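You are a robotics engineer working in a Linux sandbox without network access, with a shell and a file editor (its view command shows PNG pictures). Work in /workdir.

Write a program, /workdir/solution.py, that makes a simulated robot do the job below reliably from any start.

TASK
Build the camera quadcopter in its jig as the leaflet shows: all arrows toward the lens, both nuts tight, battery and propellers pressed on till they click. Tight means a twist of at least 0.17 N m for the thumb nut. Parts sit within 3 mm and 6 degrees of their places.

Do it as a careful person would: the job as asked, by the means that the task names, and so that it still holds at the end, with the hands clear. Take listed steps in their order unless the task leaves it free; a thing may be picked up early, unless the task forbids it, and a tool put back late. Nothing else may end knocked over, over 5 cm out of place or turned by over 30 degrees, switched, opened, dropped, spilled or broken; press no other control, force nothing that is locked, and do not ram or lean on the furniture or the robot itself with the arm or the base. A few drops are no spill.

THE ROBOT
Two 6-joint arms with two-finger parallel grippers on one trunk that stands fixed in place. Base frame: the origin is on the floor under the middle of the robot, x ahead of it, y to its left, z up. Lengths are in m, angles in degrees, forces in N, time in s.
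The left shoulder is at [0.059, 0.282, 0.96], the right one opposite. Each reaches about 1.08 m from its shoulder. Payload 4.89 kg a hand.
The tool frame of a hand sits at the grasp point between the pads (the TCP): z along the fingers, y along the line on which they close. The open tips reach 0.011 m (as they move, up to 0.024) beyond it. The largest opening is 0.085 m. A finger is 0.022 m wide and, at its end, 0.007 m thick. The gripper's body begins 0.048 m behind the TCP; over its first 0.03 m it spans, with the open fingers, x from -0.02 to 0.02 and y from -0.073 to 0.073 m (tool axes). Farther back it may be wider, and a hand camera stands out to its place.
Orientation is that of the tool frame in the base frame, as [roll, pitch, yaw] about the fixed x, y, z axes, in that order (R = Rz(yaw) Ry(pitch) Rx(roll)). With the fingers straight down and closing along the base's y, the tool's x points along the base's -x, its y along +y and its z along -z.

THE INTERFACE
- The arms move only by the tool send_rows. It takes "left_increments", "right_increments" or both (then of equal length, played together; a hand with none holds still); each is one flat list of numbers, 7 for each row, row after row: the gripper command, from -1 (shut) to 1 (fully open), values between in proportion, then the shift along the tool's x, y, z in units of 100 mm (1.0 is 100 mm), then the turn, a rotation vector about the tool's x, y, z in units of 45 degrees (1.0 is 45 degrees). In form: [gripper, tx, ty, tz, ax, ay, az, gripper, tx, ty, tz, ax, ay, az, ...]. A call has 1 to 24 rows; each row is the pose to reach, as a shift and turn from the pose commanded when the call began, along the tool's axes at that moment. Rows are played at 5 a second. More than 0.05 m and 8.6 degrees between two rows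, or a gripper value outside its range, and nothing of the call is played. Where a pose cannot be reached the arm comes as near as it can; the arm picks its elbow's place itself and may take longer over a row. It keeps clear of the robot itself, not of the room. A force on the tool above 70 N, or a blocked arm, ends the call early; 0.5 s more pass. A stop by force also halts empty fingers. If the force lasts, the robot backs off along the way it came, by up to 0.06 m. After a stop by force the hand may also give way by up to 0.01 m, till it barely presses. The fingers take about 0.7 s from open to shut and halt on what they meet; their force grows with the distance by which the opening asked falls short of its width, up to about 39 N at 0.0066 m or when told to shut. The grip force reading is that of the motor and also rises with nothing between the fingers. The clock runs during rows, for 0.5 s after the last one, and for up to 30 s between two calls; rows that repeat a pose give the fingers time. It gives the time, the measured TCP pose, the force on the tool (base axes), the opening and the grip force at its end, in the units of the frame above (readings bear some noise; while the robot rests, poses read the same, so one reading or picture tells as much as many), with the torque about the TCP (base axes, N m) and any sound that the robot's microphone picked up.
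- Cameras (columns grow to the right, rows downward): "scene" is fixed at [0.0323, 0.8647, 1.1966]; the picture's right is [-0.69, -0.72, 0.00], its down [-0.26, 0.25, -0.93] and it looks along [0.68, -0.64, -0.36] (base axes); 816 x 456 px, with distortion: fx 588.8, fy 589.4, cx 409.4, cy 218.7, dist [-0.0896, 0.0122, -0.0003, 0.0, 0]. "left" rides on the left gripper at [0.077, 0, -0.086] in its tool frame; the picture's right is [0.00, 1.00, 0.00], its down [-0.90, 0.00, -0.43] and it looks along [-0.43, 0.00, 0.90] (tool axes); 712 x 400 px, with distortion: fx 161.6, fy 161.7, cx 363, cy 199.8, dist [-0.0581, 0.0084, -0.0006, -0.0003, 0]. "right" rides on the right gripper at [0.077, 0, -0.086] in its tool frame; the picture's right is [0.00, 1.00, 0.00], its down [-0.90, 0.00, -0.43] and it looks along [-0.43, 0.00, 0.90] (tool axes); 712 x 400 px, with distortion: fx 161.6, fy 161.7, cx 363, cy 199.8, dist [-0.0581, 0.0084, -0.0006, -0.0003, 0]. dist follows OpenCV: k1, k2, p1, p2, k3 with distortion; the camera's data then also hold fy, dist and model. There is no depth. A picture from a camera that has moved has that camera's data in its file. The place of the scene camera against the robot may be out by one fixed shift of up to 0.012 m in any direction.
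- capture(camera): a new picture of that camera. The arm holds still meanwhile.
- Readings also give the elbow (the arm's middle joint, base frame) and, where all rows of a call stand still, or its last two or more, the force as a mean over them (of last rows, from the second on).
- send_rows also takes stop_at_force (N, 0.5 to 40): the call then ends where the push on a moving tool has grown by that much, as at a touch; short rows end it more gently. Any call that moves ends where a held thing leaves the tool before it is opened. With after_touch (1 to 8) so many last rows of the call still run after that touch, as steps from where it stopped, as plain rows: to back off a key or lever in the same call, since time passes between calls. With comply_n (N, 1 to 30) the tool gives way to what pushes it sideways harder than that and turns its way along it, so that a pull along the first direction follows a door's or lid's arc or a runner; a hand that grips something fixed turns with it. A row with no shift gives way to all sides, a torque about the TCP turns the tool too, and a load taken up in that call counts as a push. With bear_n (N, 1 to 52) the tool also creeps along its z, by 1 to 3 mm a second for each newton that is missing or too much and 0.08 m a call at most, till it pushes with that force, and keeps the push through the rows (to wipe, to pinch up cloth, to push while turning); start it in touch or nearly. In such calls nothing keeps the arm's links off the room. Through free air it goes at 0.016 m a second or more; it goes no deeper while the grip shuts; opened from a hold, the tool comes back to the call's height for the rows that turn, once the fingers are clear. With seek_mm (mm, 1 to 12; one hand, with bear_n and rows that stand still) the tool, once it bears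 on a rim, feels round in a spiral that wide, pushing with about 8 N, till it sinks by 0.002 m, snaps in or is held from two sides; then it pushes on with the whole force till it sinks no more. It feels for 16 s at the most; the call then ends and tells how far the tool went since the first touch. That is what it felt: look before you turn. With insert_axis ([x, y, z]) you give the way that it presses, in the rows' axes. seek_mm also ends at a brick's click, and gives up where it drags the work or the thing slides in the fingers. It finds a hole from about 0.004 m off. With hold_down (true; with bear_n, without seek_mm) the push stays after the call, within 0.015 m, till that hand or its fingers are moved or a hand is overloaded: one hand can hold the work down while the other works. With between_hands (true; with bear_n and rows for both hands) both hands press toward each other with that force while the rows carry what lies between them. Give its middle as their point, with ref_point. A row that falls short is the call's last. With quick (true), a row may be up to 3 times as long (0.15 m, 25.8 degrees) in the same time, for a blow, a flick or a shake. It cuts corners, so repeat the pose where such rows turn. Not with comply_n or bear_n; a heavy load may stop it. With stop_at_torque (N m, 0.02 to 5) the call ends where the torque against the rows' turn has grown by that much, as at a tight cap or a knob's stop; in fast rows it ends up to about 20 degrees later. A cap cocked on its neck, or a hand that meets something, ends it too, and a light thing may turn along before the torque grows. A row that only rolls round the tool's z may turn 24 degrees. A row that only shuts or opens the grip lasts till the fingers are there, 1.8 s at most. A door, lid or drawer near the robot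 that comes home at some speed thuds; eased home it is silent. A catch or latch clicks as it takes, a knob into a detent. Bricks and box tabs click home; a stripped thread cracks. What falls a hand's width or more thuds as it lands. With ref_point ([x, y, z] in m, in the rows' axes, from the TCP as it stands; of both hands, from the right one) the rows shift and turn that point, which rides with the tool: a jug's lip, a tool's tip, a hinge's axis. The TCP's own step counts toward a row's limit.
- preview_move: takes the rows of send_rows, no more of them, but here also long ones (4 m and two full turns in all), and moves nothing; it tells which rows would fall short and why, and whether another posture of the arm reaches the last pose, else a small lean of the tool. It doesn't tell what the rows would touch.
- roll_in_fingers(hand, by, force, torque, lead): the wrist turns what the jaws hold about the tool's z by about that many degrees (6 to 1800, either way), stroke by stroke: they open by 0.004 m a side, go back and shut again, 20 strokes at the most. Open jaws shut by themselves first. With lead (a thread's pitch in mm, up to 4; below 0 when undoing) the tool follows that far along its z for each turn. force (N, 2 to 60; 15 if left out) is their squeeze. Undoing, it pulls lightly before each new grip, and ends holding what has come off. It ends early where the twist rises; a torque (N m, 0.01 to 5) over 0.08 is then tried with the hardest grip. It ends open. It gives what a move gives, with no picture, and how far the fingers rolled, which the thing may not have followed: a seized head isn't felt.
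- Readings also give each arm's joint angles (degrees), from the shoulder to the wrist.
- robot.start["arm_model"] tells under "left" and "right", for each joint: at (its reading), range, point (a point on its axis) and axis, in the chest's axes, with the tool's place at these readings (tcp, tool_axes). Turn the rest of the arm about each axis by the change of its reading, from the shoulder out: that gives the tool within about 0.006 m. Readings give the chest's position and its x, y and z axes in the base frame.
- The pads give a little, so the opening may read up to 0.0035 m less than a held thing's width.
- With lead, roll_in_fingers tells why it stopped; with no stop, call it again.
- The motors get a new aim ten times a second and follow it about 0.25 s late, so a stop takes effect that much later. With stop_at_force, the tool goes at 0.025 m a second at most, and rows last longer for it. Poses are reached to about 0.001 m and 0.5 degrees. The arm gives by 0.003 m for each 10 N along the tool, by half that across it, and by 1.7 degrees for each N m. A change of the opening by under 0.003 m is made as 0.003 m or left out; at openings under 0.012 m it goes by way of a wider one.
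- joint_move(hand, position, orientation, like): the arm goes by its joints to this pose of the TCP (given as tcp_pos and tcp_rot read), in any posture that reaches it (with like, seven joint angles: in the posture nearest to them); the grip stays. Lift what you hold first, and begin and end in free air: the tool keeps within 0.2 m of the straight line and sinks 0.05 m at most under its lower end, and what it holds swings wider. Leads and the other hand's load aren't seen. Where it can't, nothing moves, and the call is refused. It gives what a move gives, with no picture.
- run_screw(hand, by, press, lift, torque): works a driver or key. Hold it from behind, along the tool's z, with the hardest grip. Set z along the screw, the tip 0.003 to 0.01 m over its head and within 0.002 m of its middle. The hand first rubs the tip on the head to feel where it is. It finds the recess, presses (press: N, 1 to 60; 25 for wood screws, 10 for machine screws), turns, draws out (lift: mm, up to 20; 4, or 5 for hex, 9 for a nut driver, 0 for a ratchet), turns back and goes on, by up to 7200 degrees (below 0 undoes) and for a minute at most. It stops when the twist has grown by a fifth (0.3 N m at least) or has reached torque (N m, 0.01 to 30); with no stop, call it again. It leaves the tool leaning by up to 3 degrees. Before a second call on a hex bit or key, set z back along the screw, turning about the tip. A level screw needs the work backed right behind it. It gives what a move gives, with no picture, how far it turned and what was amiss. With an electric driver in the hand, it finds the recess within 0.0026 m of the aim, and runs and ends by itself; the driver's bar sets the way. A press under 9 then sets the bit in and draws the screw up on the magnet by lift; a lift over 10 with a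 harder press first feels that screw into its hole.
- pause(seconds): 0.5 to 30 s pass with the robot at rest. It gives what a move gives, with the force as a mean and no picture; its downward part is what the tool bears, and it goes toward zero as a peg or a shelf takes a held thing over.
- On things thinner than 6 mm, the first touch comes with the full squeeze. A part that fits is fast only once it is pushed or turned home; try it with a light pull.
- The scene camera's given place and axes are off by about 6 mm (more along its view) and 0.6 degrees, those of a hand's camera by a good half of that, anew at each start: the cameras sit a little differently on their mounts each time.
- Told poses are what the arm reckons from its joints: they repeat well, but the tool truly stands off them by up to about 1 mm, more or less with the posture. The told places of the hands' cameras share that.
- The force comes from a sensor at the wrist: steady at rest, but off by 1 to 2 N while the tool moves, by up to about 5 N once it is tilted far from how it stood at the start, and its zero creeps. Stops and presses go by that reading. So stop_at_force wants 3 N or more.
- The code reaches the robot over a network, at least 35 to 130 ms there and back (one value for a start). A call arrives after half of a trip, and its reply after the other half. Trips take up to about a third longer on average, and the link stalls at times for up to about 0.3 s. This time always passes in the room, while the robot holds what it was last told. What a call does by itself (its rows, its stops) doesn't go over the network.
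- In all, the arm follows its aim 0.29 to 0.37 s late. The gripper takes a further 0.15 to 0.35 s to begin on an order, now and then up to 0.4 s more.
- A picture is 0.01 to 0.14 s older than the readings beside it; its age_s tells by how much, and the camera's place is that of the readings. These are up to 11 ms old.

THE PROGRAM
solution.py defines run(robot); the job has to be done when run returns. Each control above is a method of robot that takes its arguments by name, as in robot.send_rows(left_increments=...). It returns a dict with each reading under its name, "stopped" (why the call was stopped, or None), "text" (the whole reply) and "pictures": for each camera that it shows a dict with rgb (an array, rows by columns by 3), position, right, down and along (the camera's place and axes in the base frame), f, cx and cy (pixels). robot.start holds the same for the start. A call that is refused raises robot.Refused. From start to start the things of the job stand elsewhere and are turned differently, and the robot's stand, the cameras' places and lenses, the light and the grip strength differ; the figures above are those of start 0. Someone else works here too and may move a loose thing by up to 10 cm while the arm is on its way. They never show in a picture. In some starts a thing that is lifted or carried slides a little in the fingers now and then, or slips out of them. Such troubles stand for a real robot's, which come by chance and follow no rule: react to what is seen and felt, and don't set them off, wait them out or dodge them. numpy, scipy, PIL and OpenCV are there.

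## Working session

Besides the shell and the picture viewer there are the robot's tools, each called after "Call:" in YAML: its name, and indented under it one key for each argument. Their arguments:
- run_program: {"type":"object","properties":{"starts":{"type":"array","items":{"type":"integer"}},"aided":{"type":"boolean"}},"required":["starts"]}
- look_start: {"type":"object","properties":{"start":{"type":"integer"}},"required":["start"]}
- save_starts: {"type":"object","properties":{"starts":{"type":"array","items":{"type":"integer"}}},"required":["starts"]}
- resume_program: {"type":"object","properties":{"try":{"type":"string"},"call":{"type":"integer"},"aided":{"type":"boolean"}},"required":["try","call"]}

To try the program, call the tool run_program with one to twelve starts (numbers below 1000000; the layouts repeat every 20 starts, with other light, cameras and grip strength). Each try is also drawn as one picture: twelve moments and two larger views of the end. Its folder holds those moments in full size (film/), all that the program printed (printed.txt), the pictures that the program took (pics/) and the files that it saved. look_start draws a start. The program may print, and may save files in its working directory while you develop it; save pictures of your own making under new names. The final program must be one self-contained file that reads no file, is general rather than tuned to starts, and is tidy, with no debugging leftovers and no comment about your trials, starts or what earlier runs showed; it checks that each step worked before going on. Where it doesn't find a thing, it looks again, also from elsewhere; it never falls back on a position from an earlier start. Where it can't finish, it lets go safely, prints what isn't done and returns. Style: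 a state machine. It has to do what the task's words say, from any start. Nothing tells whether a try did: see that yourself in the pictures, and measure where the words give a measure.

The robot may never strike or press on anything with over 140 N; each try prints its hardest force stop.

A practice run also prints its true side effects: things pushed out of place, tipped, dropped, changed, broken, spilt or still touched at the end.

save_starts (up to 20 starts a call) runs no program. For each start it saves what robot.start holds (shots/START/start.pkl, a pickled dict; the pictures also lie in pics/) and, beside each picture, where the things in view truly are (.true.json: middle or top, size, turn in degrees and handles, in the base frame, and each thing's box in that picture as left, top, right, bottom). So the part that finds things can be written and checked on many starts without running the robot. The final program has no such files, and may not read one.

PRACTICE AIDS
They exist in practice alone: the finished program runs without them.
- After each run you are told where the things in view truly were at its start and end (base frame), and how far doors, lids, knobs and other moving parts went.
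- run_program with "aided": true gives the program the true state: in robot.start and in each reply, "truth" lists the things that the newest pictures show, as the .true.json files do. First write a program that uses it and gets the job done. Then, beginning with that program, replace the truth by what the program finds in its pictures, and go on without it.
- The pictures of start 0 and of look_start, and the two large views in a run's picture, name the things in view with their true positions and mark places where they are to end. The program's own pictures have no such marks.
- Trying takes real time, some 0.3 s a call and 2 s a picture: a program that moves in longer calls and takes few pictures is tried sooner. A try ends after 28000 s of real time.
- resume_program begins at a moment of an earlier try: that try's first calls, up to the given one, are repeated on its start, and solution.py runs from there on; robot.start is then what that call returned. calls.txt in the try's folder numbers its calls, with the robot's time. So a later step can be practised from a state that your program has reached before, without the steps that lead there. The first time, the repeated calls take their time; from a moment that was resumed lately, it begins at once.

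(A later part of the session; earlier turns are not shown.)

```bash
cd /workdir && wc -l dev/src/* && cat dev/src/g_motion.py
```

```text
    85 dev/src/a_geometry.py
   221 dev/src/b_solids.py
    35 dev/src/c_hand_shape.py
   166 dev/src/c_models.py
   258 dev/src/d_edges.py
   203 dev/src/e_search.py
   161 dev/src/e_tumble.py
    67 dev/src/f_jig.py
   192 dev/src/g_motion.py
   141 dev/src/h_world.py
   374 dev/src/i_plan.py
   302 dev/src/j_look.py
   401 dev/src/k_job.py
  2606 total
from c_hand_shape import *  # DEV
from d_edges import *  # DEV


# ---------------------------------------------------------------- moving a hand

class Setback(Exception):
    """A step did not work out; the job goes on from a new look."""


class Ear:
    """Follows the push fits by their sounds: a snap as one goes home, a pop as one comes off."""

    def __init__(self):
        self.clicked = False    # the part being fitted is home
        self.alarmed = False    # one that was fitted earlier has come off

    def listen(self, reply):
        heard = str(reply.get("heard"))
        self.clicked |= "snap" in heard or "click" in heard
        if "pop" in heard:
            self.alarmed, self.clicked = self.alarmed or not self.clicked, False
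        return reply


class Hand:
    """One arm with its gripper and camera."""

    def __init__(self, robot, side, ear):
        self.robot, self.side, self.ear = robot, side, ear
        chain, chest = robot.start["arm_model"][side], np.array(robot.start["chest position"])
        points, axes = np.array(chain["point"]) + chest, np.array(chain["axis"])
        self.base, self.outward = points[0], np.sign(points[0][1])
        in_plane = points - np.outer(points @ axes[1], axes[1])
        self.span = np.linalg.norm(np.diff(in_plane[2:5], axis=0), axis=1).sum()
        self.offset = (points[6] - points[0]) @ axes[1]
        self.knuckle = abs((points[6] - points[5]) @ axes[5])
        self.length = abs((chain["tcp"] + chest - points[5]) @ axes[6])
        self.links = Model([prism(oblong(-170, 70, -55, 55), -55, 55, "hand", edges=""),
                            prism(oblong(-155, -45, 0, -1.5 * self.offset / MM), -55, 55, "hand", edges="")])
        self.mount, self.bias = np.eye(4), np.zeros(3)
        self.load, self.hold, self.sight, self.held_width = None, None, None, None
        self.read(robot.start)
        self.opening = min(self.width, FULL_OPENING)

    def read(self, reply):
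        angles = reply[self.side + "_tcp_rot"]
        self.pose = frame(Rotation.from_euler("xyz", angles, degrees=True).as_matrix(),
                          reply[self.side + "_tcp_pos"] + self.bias)
        self.width = reply[self.side + "_width"]
        self.force = np.array(reply[self.side + "_contact_force"])
        self.twist = -self.pose[:3, 2] @ reply[self.side + "_moment"]
        self.reply = reply  # DEV
        return self.ear.listen(reply)

    def gripping(self):
        return abs(self.width - self.held_width) < 2.5 * MM

    def wrist(self, position, pointing):
        """The wrist's centre, the two axes that lead to it, and how much of the arm's span is left over."""
        centre = position - self.length * pointing
        x, y, _ = (centre - self.base).T
        bearing = np.arctan2(y, x) - np.arcsin(np.clip(self.offset / np.hypot(x, y), -1, 1))
        lateral = np.array([-np.sin(bearing), np.cos(bearing), 0 * bearing]).T
        link = unit(cross(pointing, lateral))
        stretch = centre - self.knuckle * link - self.base - self.offset * lateral
        return centre, link, lateral, self.span - np.linalg.norm(stretch, axis=-1)

    def posture(self, pose):
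        """For a pose or a stack of them: the reach left over (below zero if there is none), and the last joint's angle."""
        centre, link, _, slack = self.wrist(pose[..., :3, 3], pose[..., :3, 2])
        roll = np.degrees(np.arctan2((link * pose[..., :3, 1]).sum(-1), -(link * pose[..., :3, 0]).sum(-1)))
        return np.where((centre[..., 0] > 0.3) & (abs(roll) < 168), slack, -1.0), roll

    def bodies(self, tool, opening):
        """The gripper, its camera and the wrist's links as (model, pose) pairs."""
        centre, link, lateral, _ = self.wrist(tool[:3, 3], tool[:3, 2])
        return [(hand_shape(int(round(min(opening, FULL_OPENING) / MM))), tool), (WRIST, tool),
                (self.links, frame(np.array([link, lateral, cross(link, lateral)]).T, centre))]

    def roll(self, pose):
        return self.posture(pose)[1]

    def reaches(self, pose, spare=5 * MM):
        return self.posture(pose)[0] > spare

    def posed(self, position, pointing, roll):
        link = self.wrist(position, pointing)[1]
        return frame(np.array([-link, cross(link, pointing), pointing]).T @ turn(Z, roll), position)

    def glide(self, start, goal, pace):
        """Poses from start to goal, a row apart, that never wind the last joint through its stop."""
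        rolls = self.roll(start), self.roll(goal)
        distance = np.linalg.norm(goal[:3, 3] - start[:3, 3])
        count = int(np.ceil(max(distance / (48 * MM), abs(rolls[1] - rolls[0]) / 8.3, 1e-6) / pace))
        while True:
            poses = [self.posed(start[:3, 3] + share * (goal[:3, 3] - start[:3, 3]),
                                unit(start[:3, 2] + share * (goal[:3, 2] - start[:3, 2])),
                                rolls[0] + share * (rolls[1] - rolls[0]))
                     for share in np.arange(1, count + 1) / count]
            turns = [np.linalg.norm(difference(b, a)[3:]) for a, b in zip([start] + poses, poses)]
            if np.degrees(max(turns)) < 8.3 * pace:
                return poses
            count += 1

    def send(self, steps, **options):
        """Send steps from the pose last commanded, with the opening last asked for. Gives the reason for a stop."""
        grip = np.clip(2 * self.opening / FULL_OPENING - 1, -1, 1)
        rows = [np.r_[grip, step[:3, 3] / 0.1, np.degrees(rotvec(step[:3, :3])) / 45] for step in steps]
        return self.read(self.robot.send_rows(**{self.side + "_increments": np.concatenate(rows).tolist()}, **options))["stopped"]

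    def play(self, poses, **options):
        """Go through the poses, a row for each. Gives the reason if the hand was stopped or held back."""
        stopped = None
        while poses and not stopped:
            steps = [inverse(self.pose) @ pose for pose in poses[:24]]
            turns = np.cumsum([np.linalg.norm(difference(b, a)[3:]) for a, b in zip([np.eye(4)] + steps, steps)])
            steps = steps[:max(1, int((np.degrees(turns) < 175).sum()))]
            goal, poses = poses[len(steps) - 1], poses[len(steps):]
            stopped = self.send(steps, **options) or ("bear_n" not in options and self.catch_up(goal))
            if self.load and not self.gripping():
                raise Setback(f"the {self.load.kind.name} slipped out of the fingers")
        return stopped

    def catch_up(self, goal):
        """Close the gap that a long move may leave. If the hand is held back instead, stop pushing, and say so."""
        pushed = np.zeros(3)
        for share in (0, 1):
            lag = goal[:3, 3] - self.pose[:3, 3]
            if np.linalg.norm(lag) < 1.8 * MM:
                return None
            note("lag", lag / MM, mmdeg(difference(goal, self.pose))[3:], self.force)  # DEV
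            if np.linalg.norm(self.force) < 8:
                pushed += share * lag
                self.nudge(share * lag)
        lag = goal[:3, 3] - self.pose[:3, 3]
        if np.linalg.norm(lag) < 2.5 * MM:
            return None
        self.nudge(-lag - pushed)
        return "held back"

    def nudge(self, shift):
        shares = np.linspace(0, 1, 2 + int(np.linalg.norm(shift) / 0.04))[1:]
        self.send([frame(origin=share * shift @ self.pose[:3, :3]) for share in shares])

    def move(self, *goals, pace=1.0, settle=1):
        """Go through free air by way of the goals."""
        poses, start = [], self.pose
        for goal in goals:
            poses += self.glide(start, goal, pace) if np.abs(goal - start).max() > 1e-6 else []
            start = goal
        stopped = self.play(poses + [start] * settle, quick=pace > 1)
        if stopped and "left the tool" in stopped and len(goals) == 1:
            stopped = self.play(self.glide(self.pose, start, 1) + [start] * settle)
        if stopped and np.linalg.norm(self.pose[:3, 3] - start[:3, 3]) > 4 * MM:
            raise Setback(f"the {self.side} hand did not get where it was sent ({stopped})")

    def short_of(self, goal, way):
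        return (goal[:3, 3] - self.pose[:3, 3]) @ way

    def feel(self, goal, way, step, force):
        """Go to the goal along a direction, in steps of this length, till the push grows by the force. True if it did."""
        distance = self.short_of(goal, way)
        count = max(1, int(np.ceil(abs(distance) / step)))
        poses = [shifted(goal, -way * left) for left in np.linspace(distance, 0, count + 1)[1:]]
        return bool(self.play(poses, stop_at_force=force))

    def bear(self, force):
        """Push down on what the hand touches. The arm yields outward under a load, so the push leans inward."""
        way = unit(0.12 * unit((self.base - self.pose[:3, 3]) * [1, 1, 0]) - Z)
        self.feel(shifted(self.pose, (3 + 0.8 * force) * MM * way), way, 1.5 * MM, force)

    def seek(self, millimetres):
        """Bear down lightly and feel round for the guide that the held part has just missed."""
        self.play([self.pose] * 3, bear_n=8, seek_mm=millimetres, insert_axis=(-self.pose[2, :3]).tolist())

    def set_opening(self, opening):
        self.opening = opening
        self.play([self.pose] * 2)

    def back_off(self, distance):
        """Draw the fingers back along their length, as far as the arm's reach allows."""
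        goals = [shifted(self.pose, -share * distance * self.pose[:3, 2]) for share in (1, 0.75, 0.5, 0.25)]
        self.move(next((goal for goal in goals if self.reaches(goal, 0)), goals[-1]))

    def look(self):
        picture = self.ear.listen(self.robot.capture(camera=self.side))["pictures"][self.side]
        view = View(picture, self.pose, self.mount)
        view.screens = self.bodies(self.pose, self.width)[:1]
        view.number = len(RECORD)  # DEV
        RECORD.append(dict(picture, side=self.side, tool=self.pose, width=self.width, tag=list(TAG), mount=self.mount))  # DEV
        return view
```

```bash
cd /workdir && cat dev/src/h_world.py dev/src/i_plan.py
```

```text
from f_jig import *  # DEV
from g_motion import *  # DEV


# ---------------------------------------------------------------- what stands on the table, and getting about

class World:
    """The table with the jig, the parts and whatever else must not be hit."""

    BERTH = 14 * MM

    def __init__(self, hands):
        self.hands = hands
        self.jig, self.rim = None, None
        self.fixtures, self.seated, self.loose = [], [], []

    @property
    def table(self):
        return self.jig.pose[2, 3]

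    def things(self, *but):
        return [thing for thing in [self.jig, *self.fixtures, *self.seated, *self.loose] if thing not in but]

    def cloud(self, things, near=None, within=np.inf):
        """Surface points of the things, optionally only those near a point as seen from above."""
        points = np.vstack([np.zeros((0, 3))] + [thing.skin for thing in things if near is None
                                                 or np.linalg.norm((thing.centre - near)[:2]) < within + thing.model.radius])
        return points if near is None else points[np.linalg.norm((points - near)[:, :2], axis=1) < within]

    def room(self, bodies, cloud, enough):
        """How far the (model, pose) bodies stay from the cloud, counted up to enough."""
        least = enough
        for model, pose in bodies:
            corners = apply(pose, model.vertices)
            low, high = corners.min(0), corners.max(0)
            points = cloud[cloud[:, 2] > low[2] - enough]
            points = points[((points > low - enough) & (points < high + enough)).all(1)]
            least = min(least, model.nearest(apply(inverse(pose), points), enough))
        return least

    def height(self, bodies):
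        """How far the bodies stay above the table."""
        return min(apply(pose, model.vertices)[:, 2].min() for model, pose in bodies) - self.table

    def clearance(self, hand, tool, cloud, enough):
        """How far a hand at this pose, and what it holds, stay from the cloud and the table."""
        bodies = hand.bodies(tool, max(hand.opening, hand.width))
        bodies += [(hand.load.model, tool @ hand.hold)] if hand.load else []
        return min(self.room(bodies, cloud, enough), self.height(bodies))

    def headroom(self, part, pose):
        """How far a part has to rise from a pose to be clear of all that stands within its outline."""
        skin = apply(pose, part.model.skin)
        cloud = self.cloud(self.things(part), apply(pose, part.model.centre), part.model.radius + 5 * MM)
        within = cloud[cKDTree(skin[:, :2]).query(cloud[:, :2])[0] < 3 * MM]
        return max(0.0, within[:, 2].max(initial=0) - skin[:, 2].min())

    def on_jig(self, thing):
        return np.abs(apply(inverse(self.jig.pose), thing.centre)[:2]).max() < 0.1

    def rest_pose(self, hand):
        return hand.posed(hand.base + (0.36, 0.2 * hand.outward, 0.06), -Z, 0)

    def park(self, hand):
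        if np.linalg.norm(hand.pose[:3, 3] - self.rest_pose(hand)[:3, 3]) > 0.02:
            self.go(hand, self.rest_pose(hand))

    def travel(self, hand, goal, settle=1):
        """Bring a hand to the goal, with the other one out of its way."""
        for other in self.hands:
            if other is not hand:
                self.park(other)
        self.go(hand, goal, settle)

    def go(self, hand, goal, settle=1):
        route = self.route(hand, goal)
        if not route:
            raise Setback(f"there is no clear way for the {hand.side} hand")
        low = min(hand.pose[2, 3], goal[2, 3]) < self.table + 0.1
        hand.move(*route, pace=1.0 if hand.load or low else 2.0, settle=settle)

    def route(self, hand, goal):
        """Poses that lead a hand to the goal: straight if there is room, else up, across and down."""
        cloud, start = self.cloud(self.things(hand.load)), hand.pose
        ends = [(pose[:3, 3], self.clearance(hand, pose, cloud, self.BERTH)) for pose in (start, goal)]

        def passable(a, b, upright):
            for pose in hand.glide(a, b, 0.3):
                needs = [room - MM + 0.3 * np.linalg.norm((pose[:3, 3] - at) * [1, 1, not upright]) for at, room in ends]
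                need = min(3 * MM if upright else self.BERTH, *needs)
                if not hand.reaches(pose, 0) or self.clearance(hand, pose, cloud, self.BERTH) < need:
                    return False
            return True

        def routes():
            yield [goal]
            for back, height in itertools.product((0, 0.05, 0.12, 0.2), (0.065, 0.09, 0.125, 0.17, 0.3)):
                first, last = (self.raised(hand, pose, height) for pose in (start, goal))
                aside = [self.raised(hand, shifted(pose, -back * X), height) for pose in (first, last)] if back else []
                yield [first, *aside, last, goal]

        for route in routes():
            legs = list(itertools.pairwise([start] + route))
            if all(passable(a, b, len(legs) > 1 and i in (0, len(legs) - 1)) for i, (a, b) in enumerate(legs)):
                return route
        return None

    def raised(self, hand, pose, height):
        """The pose lifted to this height over the table, and drawn in as far as the arm's reach demands."""
        pose = shifted(pose, Z * max(0, self.table + height - pose[2, 3]))
        roll, inward = hand.roll(pose), unit((hand.base - pose[:3, 3]) * [1, 1, 0])
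        for step in np.arange(0, 0.15, 0.004):
            drawn = hand.posed(pose[:3, 3] + step * inward, pose[:3, 2], roll)
            if hand.reaches(drawn):
                return drawn
        return pose

    def viewpoint(self, hand, target, eye, like, size=0.0, give=0.3):
        """A pose with the camera near eye and the target in clear view, turned as much like `like` as may be."""
        cloud = self.cloud(self.things(hand.load), near=eye, within=0.4 + give)
        outward = unit((eye - hand.base) * [1, 1, 0])
        options = itertools.product(range(-180, 180, 30), (0, 8, 16, 26, 38), np.arange(0, give + 0.001, 0.02),
                                    (0, 0.015, 0.03, 0.05, 0.08))
        for yaw, lean, back, rise in sorted(options, key=lambda option: np.abs(option) @ (1, 2.5, 1500, 400)):
            rotation, spot = turn(np.cross(outward, Z), lean) @ turn(Z, yaw) @ like, eye - back * outward + rise * Z
            x, y, z = (target - spot) @ rotation @ CAMERA[:3, :3]
            extent = np.degrees(size / np.linalg.norm(target - spot))
            if not (-50 + extent < np.degrees(np.arctan2(y, z)) < 4 - extent and abs(x) < z) or rotation[2, 2] > -0.65:
                continue
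            tool = frame(rotation, spot - rotation @ CAMERA[:3, 3])
            if hand.reaches(tool, 8 * MM) and self.clearance(hand, tool, cloud, 0.013) > 0.012:
                return tool
        return None

    def observe(self, hand, target, eye, like, size=0.0, give=0.3):
        """A list with the view of the target from near eye; empty if the hand can't get there."""
        tool = self.viewpoint(hand, target, eye, like, size, give)
        if tool is None or not self.route(hand, tool):
            return []
        self.travel(hand, tool, settle=2)
        return [hand.look().balance(self.jig.pose)]
from h_world import *  # DEV


# ---------------------------------------------------------------- how each part is held, and where it goes

class Grip:
    """A way to hold a part: how the tool is turned in the part's frame, and where the fingertips end (mm)."""

    def __init__(self, rotation, tip, width, cost, pitch=0):
        self.tool = frame(rotation, tip * MM - tip_reach(width * MM) * rotation[:, 2])
        self.width, self.pitch, self.cost = width * MM, pitch, cost
        self.down = -Z


def grip_from_above(spot, width, yaw, pitch, cost, aside=0.0):
    """A grip whose pads reach down to a spot (mm), turned by yaw and pitched about their line."""
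    rotation = turn(Z, yaw) @ DOWN @ turn(Y, pitch)
    rising = rotation[:, 0] * np.sign(rotation[2, 0])
    tip = np.array(spot) + aside * rotation[:, 0] + rising * (6, 6, 11.2)
    return Grip(rotation, tip, width, cost + abs(pitch) / 12, abs(pitch))


def grips(spots, width, yaws, cost=0.0, pitches=(0, 12, 24, 36), aside=0.0):
    """Grips at each of the spots, the earlier spots preferred."""
    return [grip_from_above(spot, width, yaw, pitch, cost + 0.25 * rank, aside) for rank, spot in enumerate(spots)
            for yaw in yaws for pitch in sorted({sign * p for p in pitches for sign in (-1, 1)})]


ONE, ACROSS, SQUARE, ROUND = (0,), (0, 180), (0, 90, 180, 270), range(0, 360, 20)
BOARD_GRIPS = grips([(0, 0, 1.5), (0, 0, 3.5)], 40.2, ACROSS) + grips([(0, 0, 1.5), (0, 0, 3.5)], 40.2, (90, 270), 0.5)
HUB_GRIPS = grips([(0, 0, 1.5), (0, 0, 3.5), (0, 0, 5.5)], 14, ONE) + grips([(0, 0, 8.8)], 14, (0, 45, 90, 135), 4, (0, 20))
GRIPS = {ARM: grips([(x, 0, low) for low in (1.5, 3.5) for x in (47, 42, 80, 30, 68)], 15.8, ACROSS)
              + grips([(MOTOR, 0, 14)], 29.4, ROUND, 4),
         CLAMP: grips([(x, 0, low) for x in (3, -3, 15, -15, 28, -28) for low in (-3, -1, 0.6)], 56.2, ACROSS)
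                + grips([(66, 0, 4)], 26.6, SQUARE, 4),
         SPEED: BOARD_GRIPS, FLIGHT: BOARD_GRIPS, GREEN: HUB_GRIPS, ORANGE: HUB_GRIPS,
         LENS: grips([(0, 0, 10), (0, 0, 13)], 19.6, ACROSS),
         SLEEVE: [grip for aside, cost in ((-4, 0), (4, 0), (0, 3)) for grip in grips([(0, 0, 11)], 12.7, ONE, cost, aside=aside)],
         DECK: grips([(0, 0, -2.5), (0, 0, 0.5), (6, 0, 0.5), (-6, 0, 0.5), (0, 0, 3)], 36.6, ACROSS),
         NUT: grips([(0, 0, 8.5), (0, 0, 5)], 24.6, ONE, pitches=(0, 3, 12, 24, 36)),
         BATTERY: grips([(0, 0, 10), (8, 0, 10), (-8, 0, 10)], 29.6, ONE) + grips([(0, 0, 10)], 56.4, (90,), 4)}


def presses(top):
    """Ways to press on a part's top: the fingertips, a little apart, leave room for a shaft."""
    return [grip_from_above((0, 0, top), 8, 0, pitch, 0, 5 * np.sign(pitch)) for pitch in (0, 12, -12, 24, -24, 36, -36)]


PRESSES = {BATTERY: presses(22.3), GREEN: presses(13), ORANGE: presses(13)}

# The faces by which a part can be pinched from any side, the better ones first: the spot between them, their axis, the width.
BOARD_FACES = [(offset * along + 4.6 * Z, axis, 40.2) for offset in (0, -11, 11) for along, axis in ((X, Y), (Y, X))]
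HUB_FACES = [((0, 0, 6.5), Y, 14), ((0, 0, 10.7), X, 14), ((0, 4.5, 6.5), Z, 13), ((0, -4.5, 6.5), Z, 13),
             ((0, 0, 2.3), Y, 14), ((0, 0, 0.6), X, 14)]
FACES = {ARM: [((80, 0, 5), Y, 15.8), ((MOTOR, 0, 19), Y, 29.4), ((MOTOR, 0, 19), X, 29.4), ((75, 0, 5), Z, 10.3),
               ((40, 0, 5), Z, 10.3), ((40, 0, 5), Y, 15.8)],
         CLAMP: [((x, 0, 1.5), Y, 56.2) for x in (3, -42, 66)] + [((-28, y, 1.5), Z, 3) for y in (-21, 21)],
         DECK: [((x, 0, 1.6), Y, 36.4) for x in (0, -44, 60)] + [((-40, y, 1.6), Z, 3.2) for y in (-11, 11)],
         SPEED: BOARD_FACES, FLIGHT: BOARD_FACES, GREEN: HUB_FACES, ORANGE: HUB_FACES,
         LENS: [((0, 0, 11), Y, 19.6), ((5.2, 0, 13.7), X, 29.9), ((0, 0, 11), Z, 22)],
         SLEEVE: [((0, 0, 13), Y, 12.7), ((0, 0, 20), Y, 12.7)],
         NUT: [((0, 0, 9), Y, 24.6), ((0, 0, 7), Z, 14)],
         BATTERY: [((x, 0, 11), Y, 29.6) for x in (0, -14, 14)] + [((0, 0, 11), X, 56.4)]}

# Directions that may point down, in the tool frame, when a part is let go; and errors that the outcome has to bear.
LEANS = np.array([(pitch, roll) for pitch in range(-70, 71, 5) for roll in (0, -25, 25, -50, 50)])
SPILLS = np.array([turn(Y, pitch) @ turn(X, roll) @ Z for pitch, roll in LEANS])
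WOBBLES = np.array([np.eye(3)] + [turn(axis, 8) for axis in (X, -X, Y, -Y)])


@functools.lru_cache(maxsize=None)
def pinches(kind):
    """Grips from all round, each with the way down at which letting go leaves the part nearest to upright."""
    model, found = kind.model, []
    for (rank, (spot, axis, width)), sign, angle, depth, aside in itertools.product(
            enumerate(FACES[kind]), (1, -1), range(0, 360, 15), (1.5, 4, 8), (0, -6, 6, -9.5, 9.5)):
        rotation = align(Y, sign * axis) @ turn(Y, angle)
        grip = Grip(rotation, spot + rotation @ (aside, 0, depth), width, 3 / depth + (aside / 8) ** 2 + max(0, rank - 3))
        shapes = [hand_shape(round(width + spare)) for spare in (2.6, 9)]
        if min(shape.nearest(apply(inverse(grip.tool), model.skin), MM) for shape in shapes) < 0.4 * MM:
            continue
        downs = SPILLS @ rotation.T
        hand = apply(grip.tool, np.vstack([shapes[0].vertices, WRIST.vertices]))
        room = (downs @ model.vertices.T).max(1) - (downs @ hand.T).max(1)
        rests = model.settled(SPILLS @ WOBBLES @ rotation.T)
        askew = np.degrees(np.arccos(np.clip(-rests[..., 2], -1, 1))).max(0)
        fall = np.maximum(0, model.stature(downs) - model.stature(rests[0])) / MM
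        costs = 4 * (askew > 5) + askew / 15 + 0.9 * np.sqrt(fall) + (LEANS / (45, 25)) ** 2 @ (1, 1) + np.where(room > MM, 0, np.inf)
        if costs.min() < np.inf:
            grip.down, grip.cost = downs[costs.argmin()], grip.cost + costs.min()
            found.append(grip)
    return found


class Step:
    """One part to be fitted, and its seat in the jig.

    It meets its guides at `entry` over the seat, may come to rest at `rest` over it, and is felt down to `sink` below it (mm).
    It rides on the part of the step `carrier`, if not on the jig; the parts of the steps that it `covers` lie open till then.
    """

    def __init__(self, stage, kind, seat, entry, rest=1.6, sink=3.0, yaw=0.0, turns=None, pitch=36, carrier=None, covers=()):
        self.stage, self.kind, self.pitch = stage, kind, pitch
        self.entry, self.rest, self.sink = entry * MM, rest * MM, sink * MM
        self.seat, self.turns = frame(turn(Z, yaw), np.array(seat) * MM), turns or kind.spins
        self.carrier, self.covers, self.part = carrier, covers, None

    def place(self, world):
        return (self.carrier.part if self.carrier else world.jig).pose @ self.seat

    def holds(self, pose, seat):
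        """Whether a part at this pose sits on the seat, if not yet fast."""
        off = difference(pose @ frame(origin=self.kind.model.centre), seat @ frame(origin=self.kind.model.centre))
        twist = np.degrees(abs(off[5])) if self.kind.period and not self.carrier else 0
        return np.linalg.norm(off[:2]) < 3 * MM and -6 * MM < off[2] < self.rest + 2 * MM and max(tilt(pose), twist) < 7


def leaflet_steps():
    arms = [Step(1, ARM, (0, 0, 18), 9.5, yaw=np.degrees(np.arctan2(j, i))) for i, j in CORNERS]
    camera = Step(4, LENS, (66, 0, 31.5), 8.2, sink=0.3)
    return [*arms,
            Step(2, CLAMP, (0, 0, 28.4), 43.6, covers=arms),
            Step(3, SPEED, (0, 0, 31.5), 21),
            camera,
            Step(5, FLIGHT, (0, 0, 40.8), 12),
            *[Step(6, SLEEVE, (STUD * side, 0, 31.5), 40.5, rest=4.5) for side in (-1, 1)],
            Step(7, DECK, (0, 0, 57.8), 14.2, covers=[camera]),
            *[Step(8, NUT, (STUD * side, 0, 61), 11, rest=6.5, pitch=3) for side in (-1, 1)],
            Step(9, BATTERY, (0, 0, 61), 8, rest=6.8),
            *[Step(10, ORANGE if i == j else GREEN, (MOTOR, 0, 29.5), 14.5, rest=3.5, turns=range(0, 360, 30), carrier=arm)
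              for (i, j), arm in zip(CORNERS, arms)]]


# ---------------------------------------------------------------- choosing what to do next

ASKEW = 25    # degrees of tilt from which a part has to be stood up before it can be fitted


class Access:
    """A hand with a grip on a part at some pose: what it costs, how wide the fingers may open, what is in the way."""

    def __init__(self, hand, grip, pose, cost):
        self.hand, self.grip, self.pose, self.cost = hand, grip, pose, cost
        self.tool = pose @ grip.tool
        self.opening, self.blockers = None, None


class Move:
    """A part's way from where it lies to a step's seat or, with no step, to a free place on the table."""

    def __init__(self, part, cost, taking, leaving, step=None):
        self.part, self.cost, self.taking, self.leaving, self.step = part, cost, taking, leaving, step
        self.hand = taking.hand


class Planner:
    """Finds hands, grips and free places by which a part can be taken and put."""

    BLOCKED, DETOUR, FRESH = 8, 4, 2    # costs: of a thing in the way, of a stop on the way, of a new look

    def __init__(self, world):
        self.world, self.steps = world, leaflet_steps()
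        self.seen = set()     # the parts measured from near by since the last move, each with the hand that did so
        self.misfit = None    # a part that lies on its seat, but has to be put on anew

    def due(self):
        """The open steps of the earliest stage that has any."""
        todo = [step for step in self.steps if not step.part]
        return [step for step in todo if step.stage == todo[0].stage]

    def reachable(self, grip_list, poses, rise=0.03, hands=None):
        """Every hand and grip that reaches one of the (pose, cost) pairs, the cheapest first."""
        options, pairs = [], list(itertools.product(poses, grip_list))
        tools = np.array([pose @ grip.tool for (pose, _), grip in pairs])
        lean = np.degrees(np.arccos(np.clip(-tools[:, 2, 2], -1, 1)))
        for hand in hands or self.world.hands:
            slack, roll = hand.posture(tools)
            slack = np.minimum(slack, hand.posture(frame(origin=rise * Z) @ tools)[0])
            strain = lean / 30 + np.maximum(0, 1 - slack / 0.05) + np.maximum(0, abs(roll) - 120) / 60 + abs(roll) / 1000
            options += [Access(hand, pairs[i][1], pairs[i][0][0], pairs[i][0][1] + strain[i])
                        for i in np.flatnonzero((slack > 3 * MM) & (lean < 73))]
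        return sorted(options, key=lambda access: access.cost)

    def check(self, access, part, margins):
        """Whether the fingers have room, if need be once loose things are cleared away; completes the access."""
        if access.blockers is None:
            world, tool, width = self.world, access.tool, access.grip.width
            access.blockers, shut, best = [], access.hand.bodies(tool, width), np.inf
            if world.height(shut) < 0.2 * MM:
                access.cost = np.inf
                return False
            within = 0.15 + 0.35 * np.hypot(*tool[:2, 2])
            fixed = world.cloud(world.things(part, *world.loose), tool[:3, 3], within + 0.1)
            loose = {thing: world.cloud([thing], tool[:3, 3], within) for thing in world.loose if thing is not part}
            for rank, margin in enumerate(margins):
                bodies = shut[:1] + access.hand.bodies(tool, width + 2 * margin)
                rooms = {thing: world.room(bodies, cloud, 3 * MM) for thing, cloud in loose.items() if len(cloud)}
                blockers = [thing for thing, room in rooms.items() if room < 0.6 * MM]
                room = min([world.room(bodies, fixed, 3 * MM)] + [rooms[thing] for thing in rooms if thing not in blockers])
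                cost = 0.4 * rank + 0.3 * (3 - room / MM) + self.BLOCKED * len(blockers)
                if room > 0.4 * MM and cost < best and world.height(bodies) > 0:
                    best, access.opening, access.blockers = cost, width + 2 * margin, blockers
                if best < 0.4 * (rank + 1):
                    break
            access.cost += best
        return access.cost < np.inf

    def in_the_way(self, part, pose, rise):
        """The loose things that a part would meet on its way straight up from a pose."""
        bodies = [(part.model, shifted(pose, lift * Z)) for lift in np.arange(rise, 0.045, 0.003)]
        return [thing for thing in self.world.loose if thing is not part
                and self.world.room(bodies, self.world.cloud([thing]), 2 * MM) < 1.5 * MM]

    def takings(self, part, pose=None, grip_list=None):
        poses = [((part.pose if pose is None else pose) @ twin, 0) for twin in part.kind.twins]
        accesses = self.reachable(grip_list or GRIPS[part.kind], poses)
        for access in accesses:
            access.cost += self.FRESH * ((part, access.hand) not in self.seen)
        return sorted(accesses, key=lambda access: access.cost)

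    def can_take(self, access, part):
        return self.check(access, part, (5 * MM, 3.5 * MM, 2.2 * MM))

    def can_leave(self, access, part):
        return self.check(access, part, (3 * MM, 1.8 * MM))

    def seatings(self, step):
        seat = step.place(self.world)
        poses = [(seat @ frame(turn(Z, yaw)), 0.02 * abs(wrap(2 * yaw)) * bool(step.carrier)) for yaw in step.turns]
        return self.reachable([grip for grip in GRIPS[step.kind] if grip.pitch <= step.pitch], poses, step.entry + 6 * MM)

    def cheapest(self, accesses, usable, part, limit=np.inf):
        """The access that costs least once its room is counted, if any is usable below the limit."""
        best = None
        for access in accesses:
            if access.cost < limit - 0.3 and usable(access, part) and access.cost < limit:
                best, limit = access, access.cost
        return best

    def best_move(self, part, takings, leavings, step=None):
        """The cheapest way, if any, to take a part and leave it again with one hand and grip."""
        best, limit, groups = None, np.inf, {}
        for side, accesses in enumerate((takings, leavings)):
            for access in accesses:
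                groups.setdefault((access.hand, access.grip), ([], []))[side].append(access)
        pairs = [(grip.cost + ends[0][0].cost + ends[1][0].cost, grip, *ends)
                 for (_, grip), ends in groups.items() if all(ends)]
        for least, grip, takings, leavings in sorted(pairs, key=lambda pair: pair[0]):
            if least > limit - 0.3:
                break
            taking = self.cheapest(takings, self.can_take, part, limit - grip.cost)
            leaving = taking and self.cheapest(leavings, self.can_leave, part, limit - grip.cost - taking.cost)
            if leaving:
                limit = grip.cost + taking.cost + leaving.cost
                best = Move(part, limit, taking, leaving, step)
        return best

    def free_places(self, part, down=-Z):
        """(pose, cost) pairs at which a part could stand on the bare table with this direction of its own pointing down."""
        world, step, places = self.world, 5 * MM, []
        grid = plan_grid(world.jig.pose[:3, 3], (0.45, 0.7), step)

        def cells(points):
            return tuple(np.clip(np.rint((points[..., k] - grid[0, 0, k]) / step), 0, grid.shape[1 - k] - 1).astype(int)
                         for k in (1, 0))

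        bare = inset(world.rim, grid) > 0.015
        bare[cells(world.cloud(world.things(part)))] = False
        room, spots = ndimage.distance_transform_edt(bare) * step, grid[::4, ::4].reshape(-1, 3)
        detour = sum(np.linalg.norm((spots - end)[:, :2], axis=1) for end in (part.centre, world.jig.pose[:3, 3]))
        strain = np.maximum(0, np.mean([np.linalg.norm((spots - hand.base)[:, :2], axis=1) for hand in world.hands], 0) - 0.66)
        for yaw in range(0, 360, 30):
            pose = lying(part.model, turn(Z, yaw) @ align(down, -Z))
            least = room[cells(spots[:, None] + apply(pose, part.model.skin[::7]))].min(1)
            costs = 2 * detour + 12 * strain + 60 * np.maximum(0, 0.045 - least)
            good = np.flatnonzero(least > 0.019)
            places += [(shifted(pose, spots[i]), costs[i]) for i in good[np.argsort(costs[good])][:150:3]]
        return sorted(places, key=lambda place: place[1])

    def relay(self, part, takings, onward=None):
        """A move to a free place; with onward (accesses to a seat), one from which the part can go on to that seat."""
        best, tries = None, 0
        for pose, cost in self.free_places(part) if self.cheapest(takings, self.can_take, part) else ():
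            if best and (tries > 12 or cost > best.cost):
                break
            move = self.best_move(part, takings, self.reachable(GRIPS[part.kind], [(pose, cost)]))
            if move and onward:
                sequel = self.best_move(part, self.takings(part, pose), onward)
                move.cost += sequel.cost - self.FRESH if sequel else np.inf
            tries += bool(best)
            if move and move.cost < (best.cost if best else np.inf):
                best = move
        return best

    def leaving_for(self, part, taking):
        """The best access by which a part, once taken so, can be left on a free place."""
        leavings = self.reachable([taking.grip], self.free_places(part, taking.grip.down), hands=[taking.hand])
        return self.cheapest(leavings, self.can_leave, part, self.BLOCKED + 4)

    def putting_down(self, move):
        """A move that takes the part now held to a free place instead."""
        leaving = self.leaving_for(move.part, move.taking)
        return leaving and not leaving.blockers and Move(move.part, leaving.cost, move.taking, leaving)

    def turning(self, part):
        """A move that leaves a part on a free place, as near upright as one grip can turn it."""
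        takings = self.takings(part, grip_list=pinches(part.kind))
        for taking in takings:
            taking.cost += taking.grip.cost
        takings.sort(key=lambda taking: taking.cost)
        for _ in range(12):
            taking = self.cheapest(takings, self.can_take, part)
            leaving = taking and self.leaving_for(part, taking)
            if leaving or not taking:
                return leaving and Move(part, taking.cost + leaving.cost, taking, leaving)
            takings = [other for other in takings if other.hand is not taking.hand
                       or angle_between(other.grip.tool[:3, 2], taking.grip.tool[:3, 2]) > 5 or other.grip.down @ taking.grip.down < 0.99]
        return None

    def clearing(self, part):
        """A move that gets a part out of the way."""
        return tilt(part.pose) < ASKEW and self.relay(part, self.takings(part)) or self.turning(part)

    def shut_in(self, move):
        """The loose things that could hardly be got at any more once a part is on its seat."""
        if not move.step:
            return []
        outline = cKDTree(apply(move.leaving.pose, move.part.model.skin)[:, :2])
        return [thing for thing in self.world.loose if thing is not move.part
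                and (outline.query(thing.centre[:2])[0] < 0.035 or outline.query(thing.skin[:, :2])[0].min() < 5 * MM)]

    def unhindered(self, move, waiting=()):
        """The move itself or, if loose things hinder it, a move that clears one of them away."""
        if not move:
            return None
        part, blockers = move.part, move.taking.blockers + move.leaving.blockers
        nuisances = self.in_the_way(part, part.pose, 4 * MM) + self.in_the_way(part, move.leaving.pose, 0) + self.shut_in(move)
        for thing in blockers + nuisances:
            clearing = thing not in waiting and self.unhindered(self.clearing(thing), (*waiting, part))
            if clearing:
                return clearing
        return None if blockers else move

    def staying(self, step):
        """A move of no length, if a loose part has come to lie on a step's seat."""
        for part in (part for part in self.world.loose if part.kind is step.kind and part is not self.misfit):
            seatings = self.seatings(step) if self.world.on_jig(part) else []
            near = [access for access in seatings if step.holds(part.pose, access.pose)]
            leaving = self.cheapest(near, self.can_leave, part)
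            if leaving:
                return Move(part, 0, leaving, leaving, step)
        return None

    def next_move(self):
        """The move that does most for one of the steps that are due, if there is one."""
        return next(filter(None, itertools.chain(map(self.staying, self.due()), map(self.move_for, self.due()))), None)

    def move_for(self, step):
        """The move that brings a step nearest to being done, if there is one."""
        world, seatings = self.world, self.seatings(step)
        strays = [thing for thing in world.loose if world.on_jig(thing)]
        for stray in strays:
            move = (stray.kind is not step.kind or tilt(stray.pose) > ASKEW) and self.unhindered(self.clearing(stray))
            if move:
                return move
        parts = [part for part in world.loose if part.kind is step.kind]
        takings = {part: self.takings(part) for part in parts if tilt(part.pose) < ASKEW}
        moves = list(filter(None, (self.best_move(part, takings[part], seatings, step) for part in takings)))
        if min((move.cost for move in moves), default=np.inf) > self.FRESH + self.DETOUR + 2:
            for move in filter(None, (self.relay(part, takings[part], seatings) for part in takings)):
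                move.cost += self.DETOUR
                moves.append(move)
        moves.sort(key=lambda move: (move.part not in strays, move.cost))
        return next(filter(None, map(self.unhindered, itertools.chain(moves, map(self.turning, parts)))), None)
```

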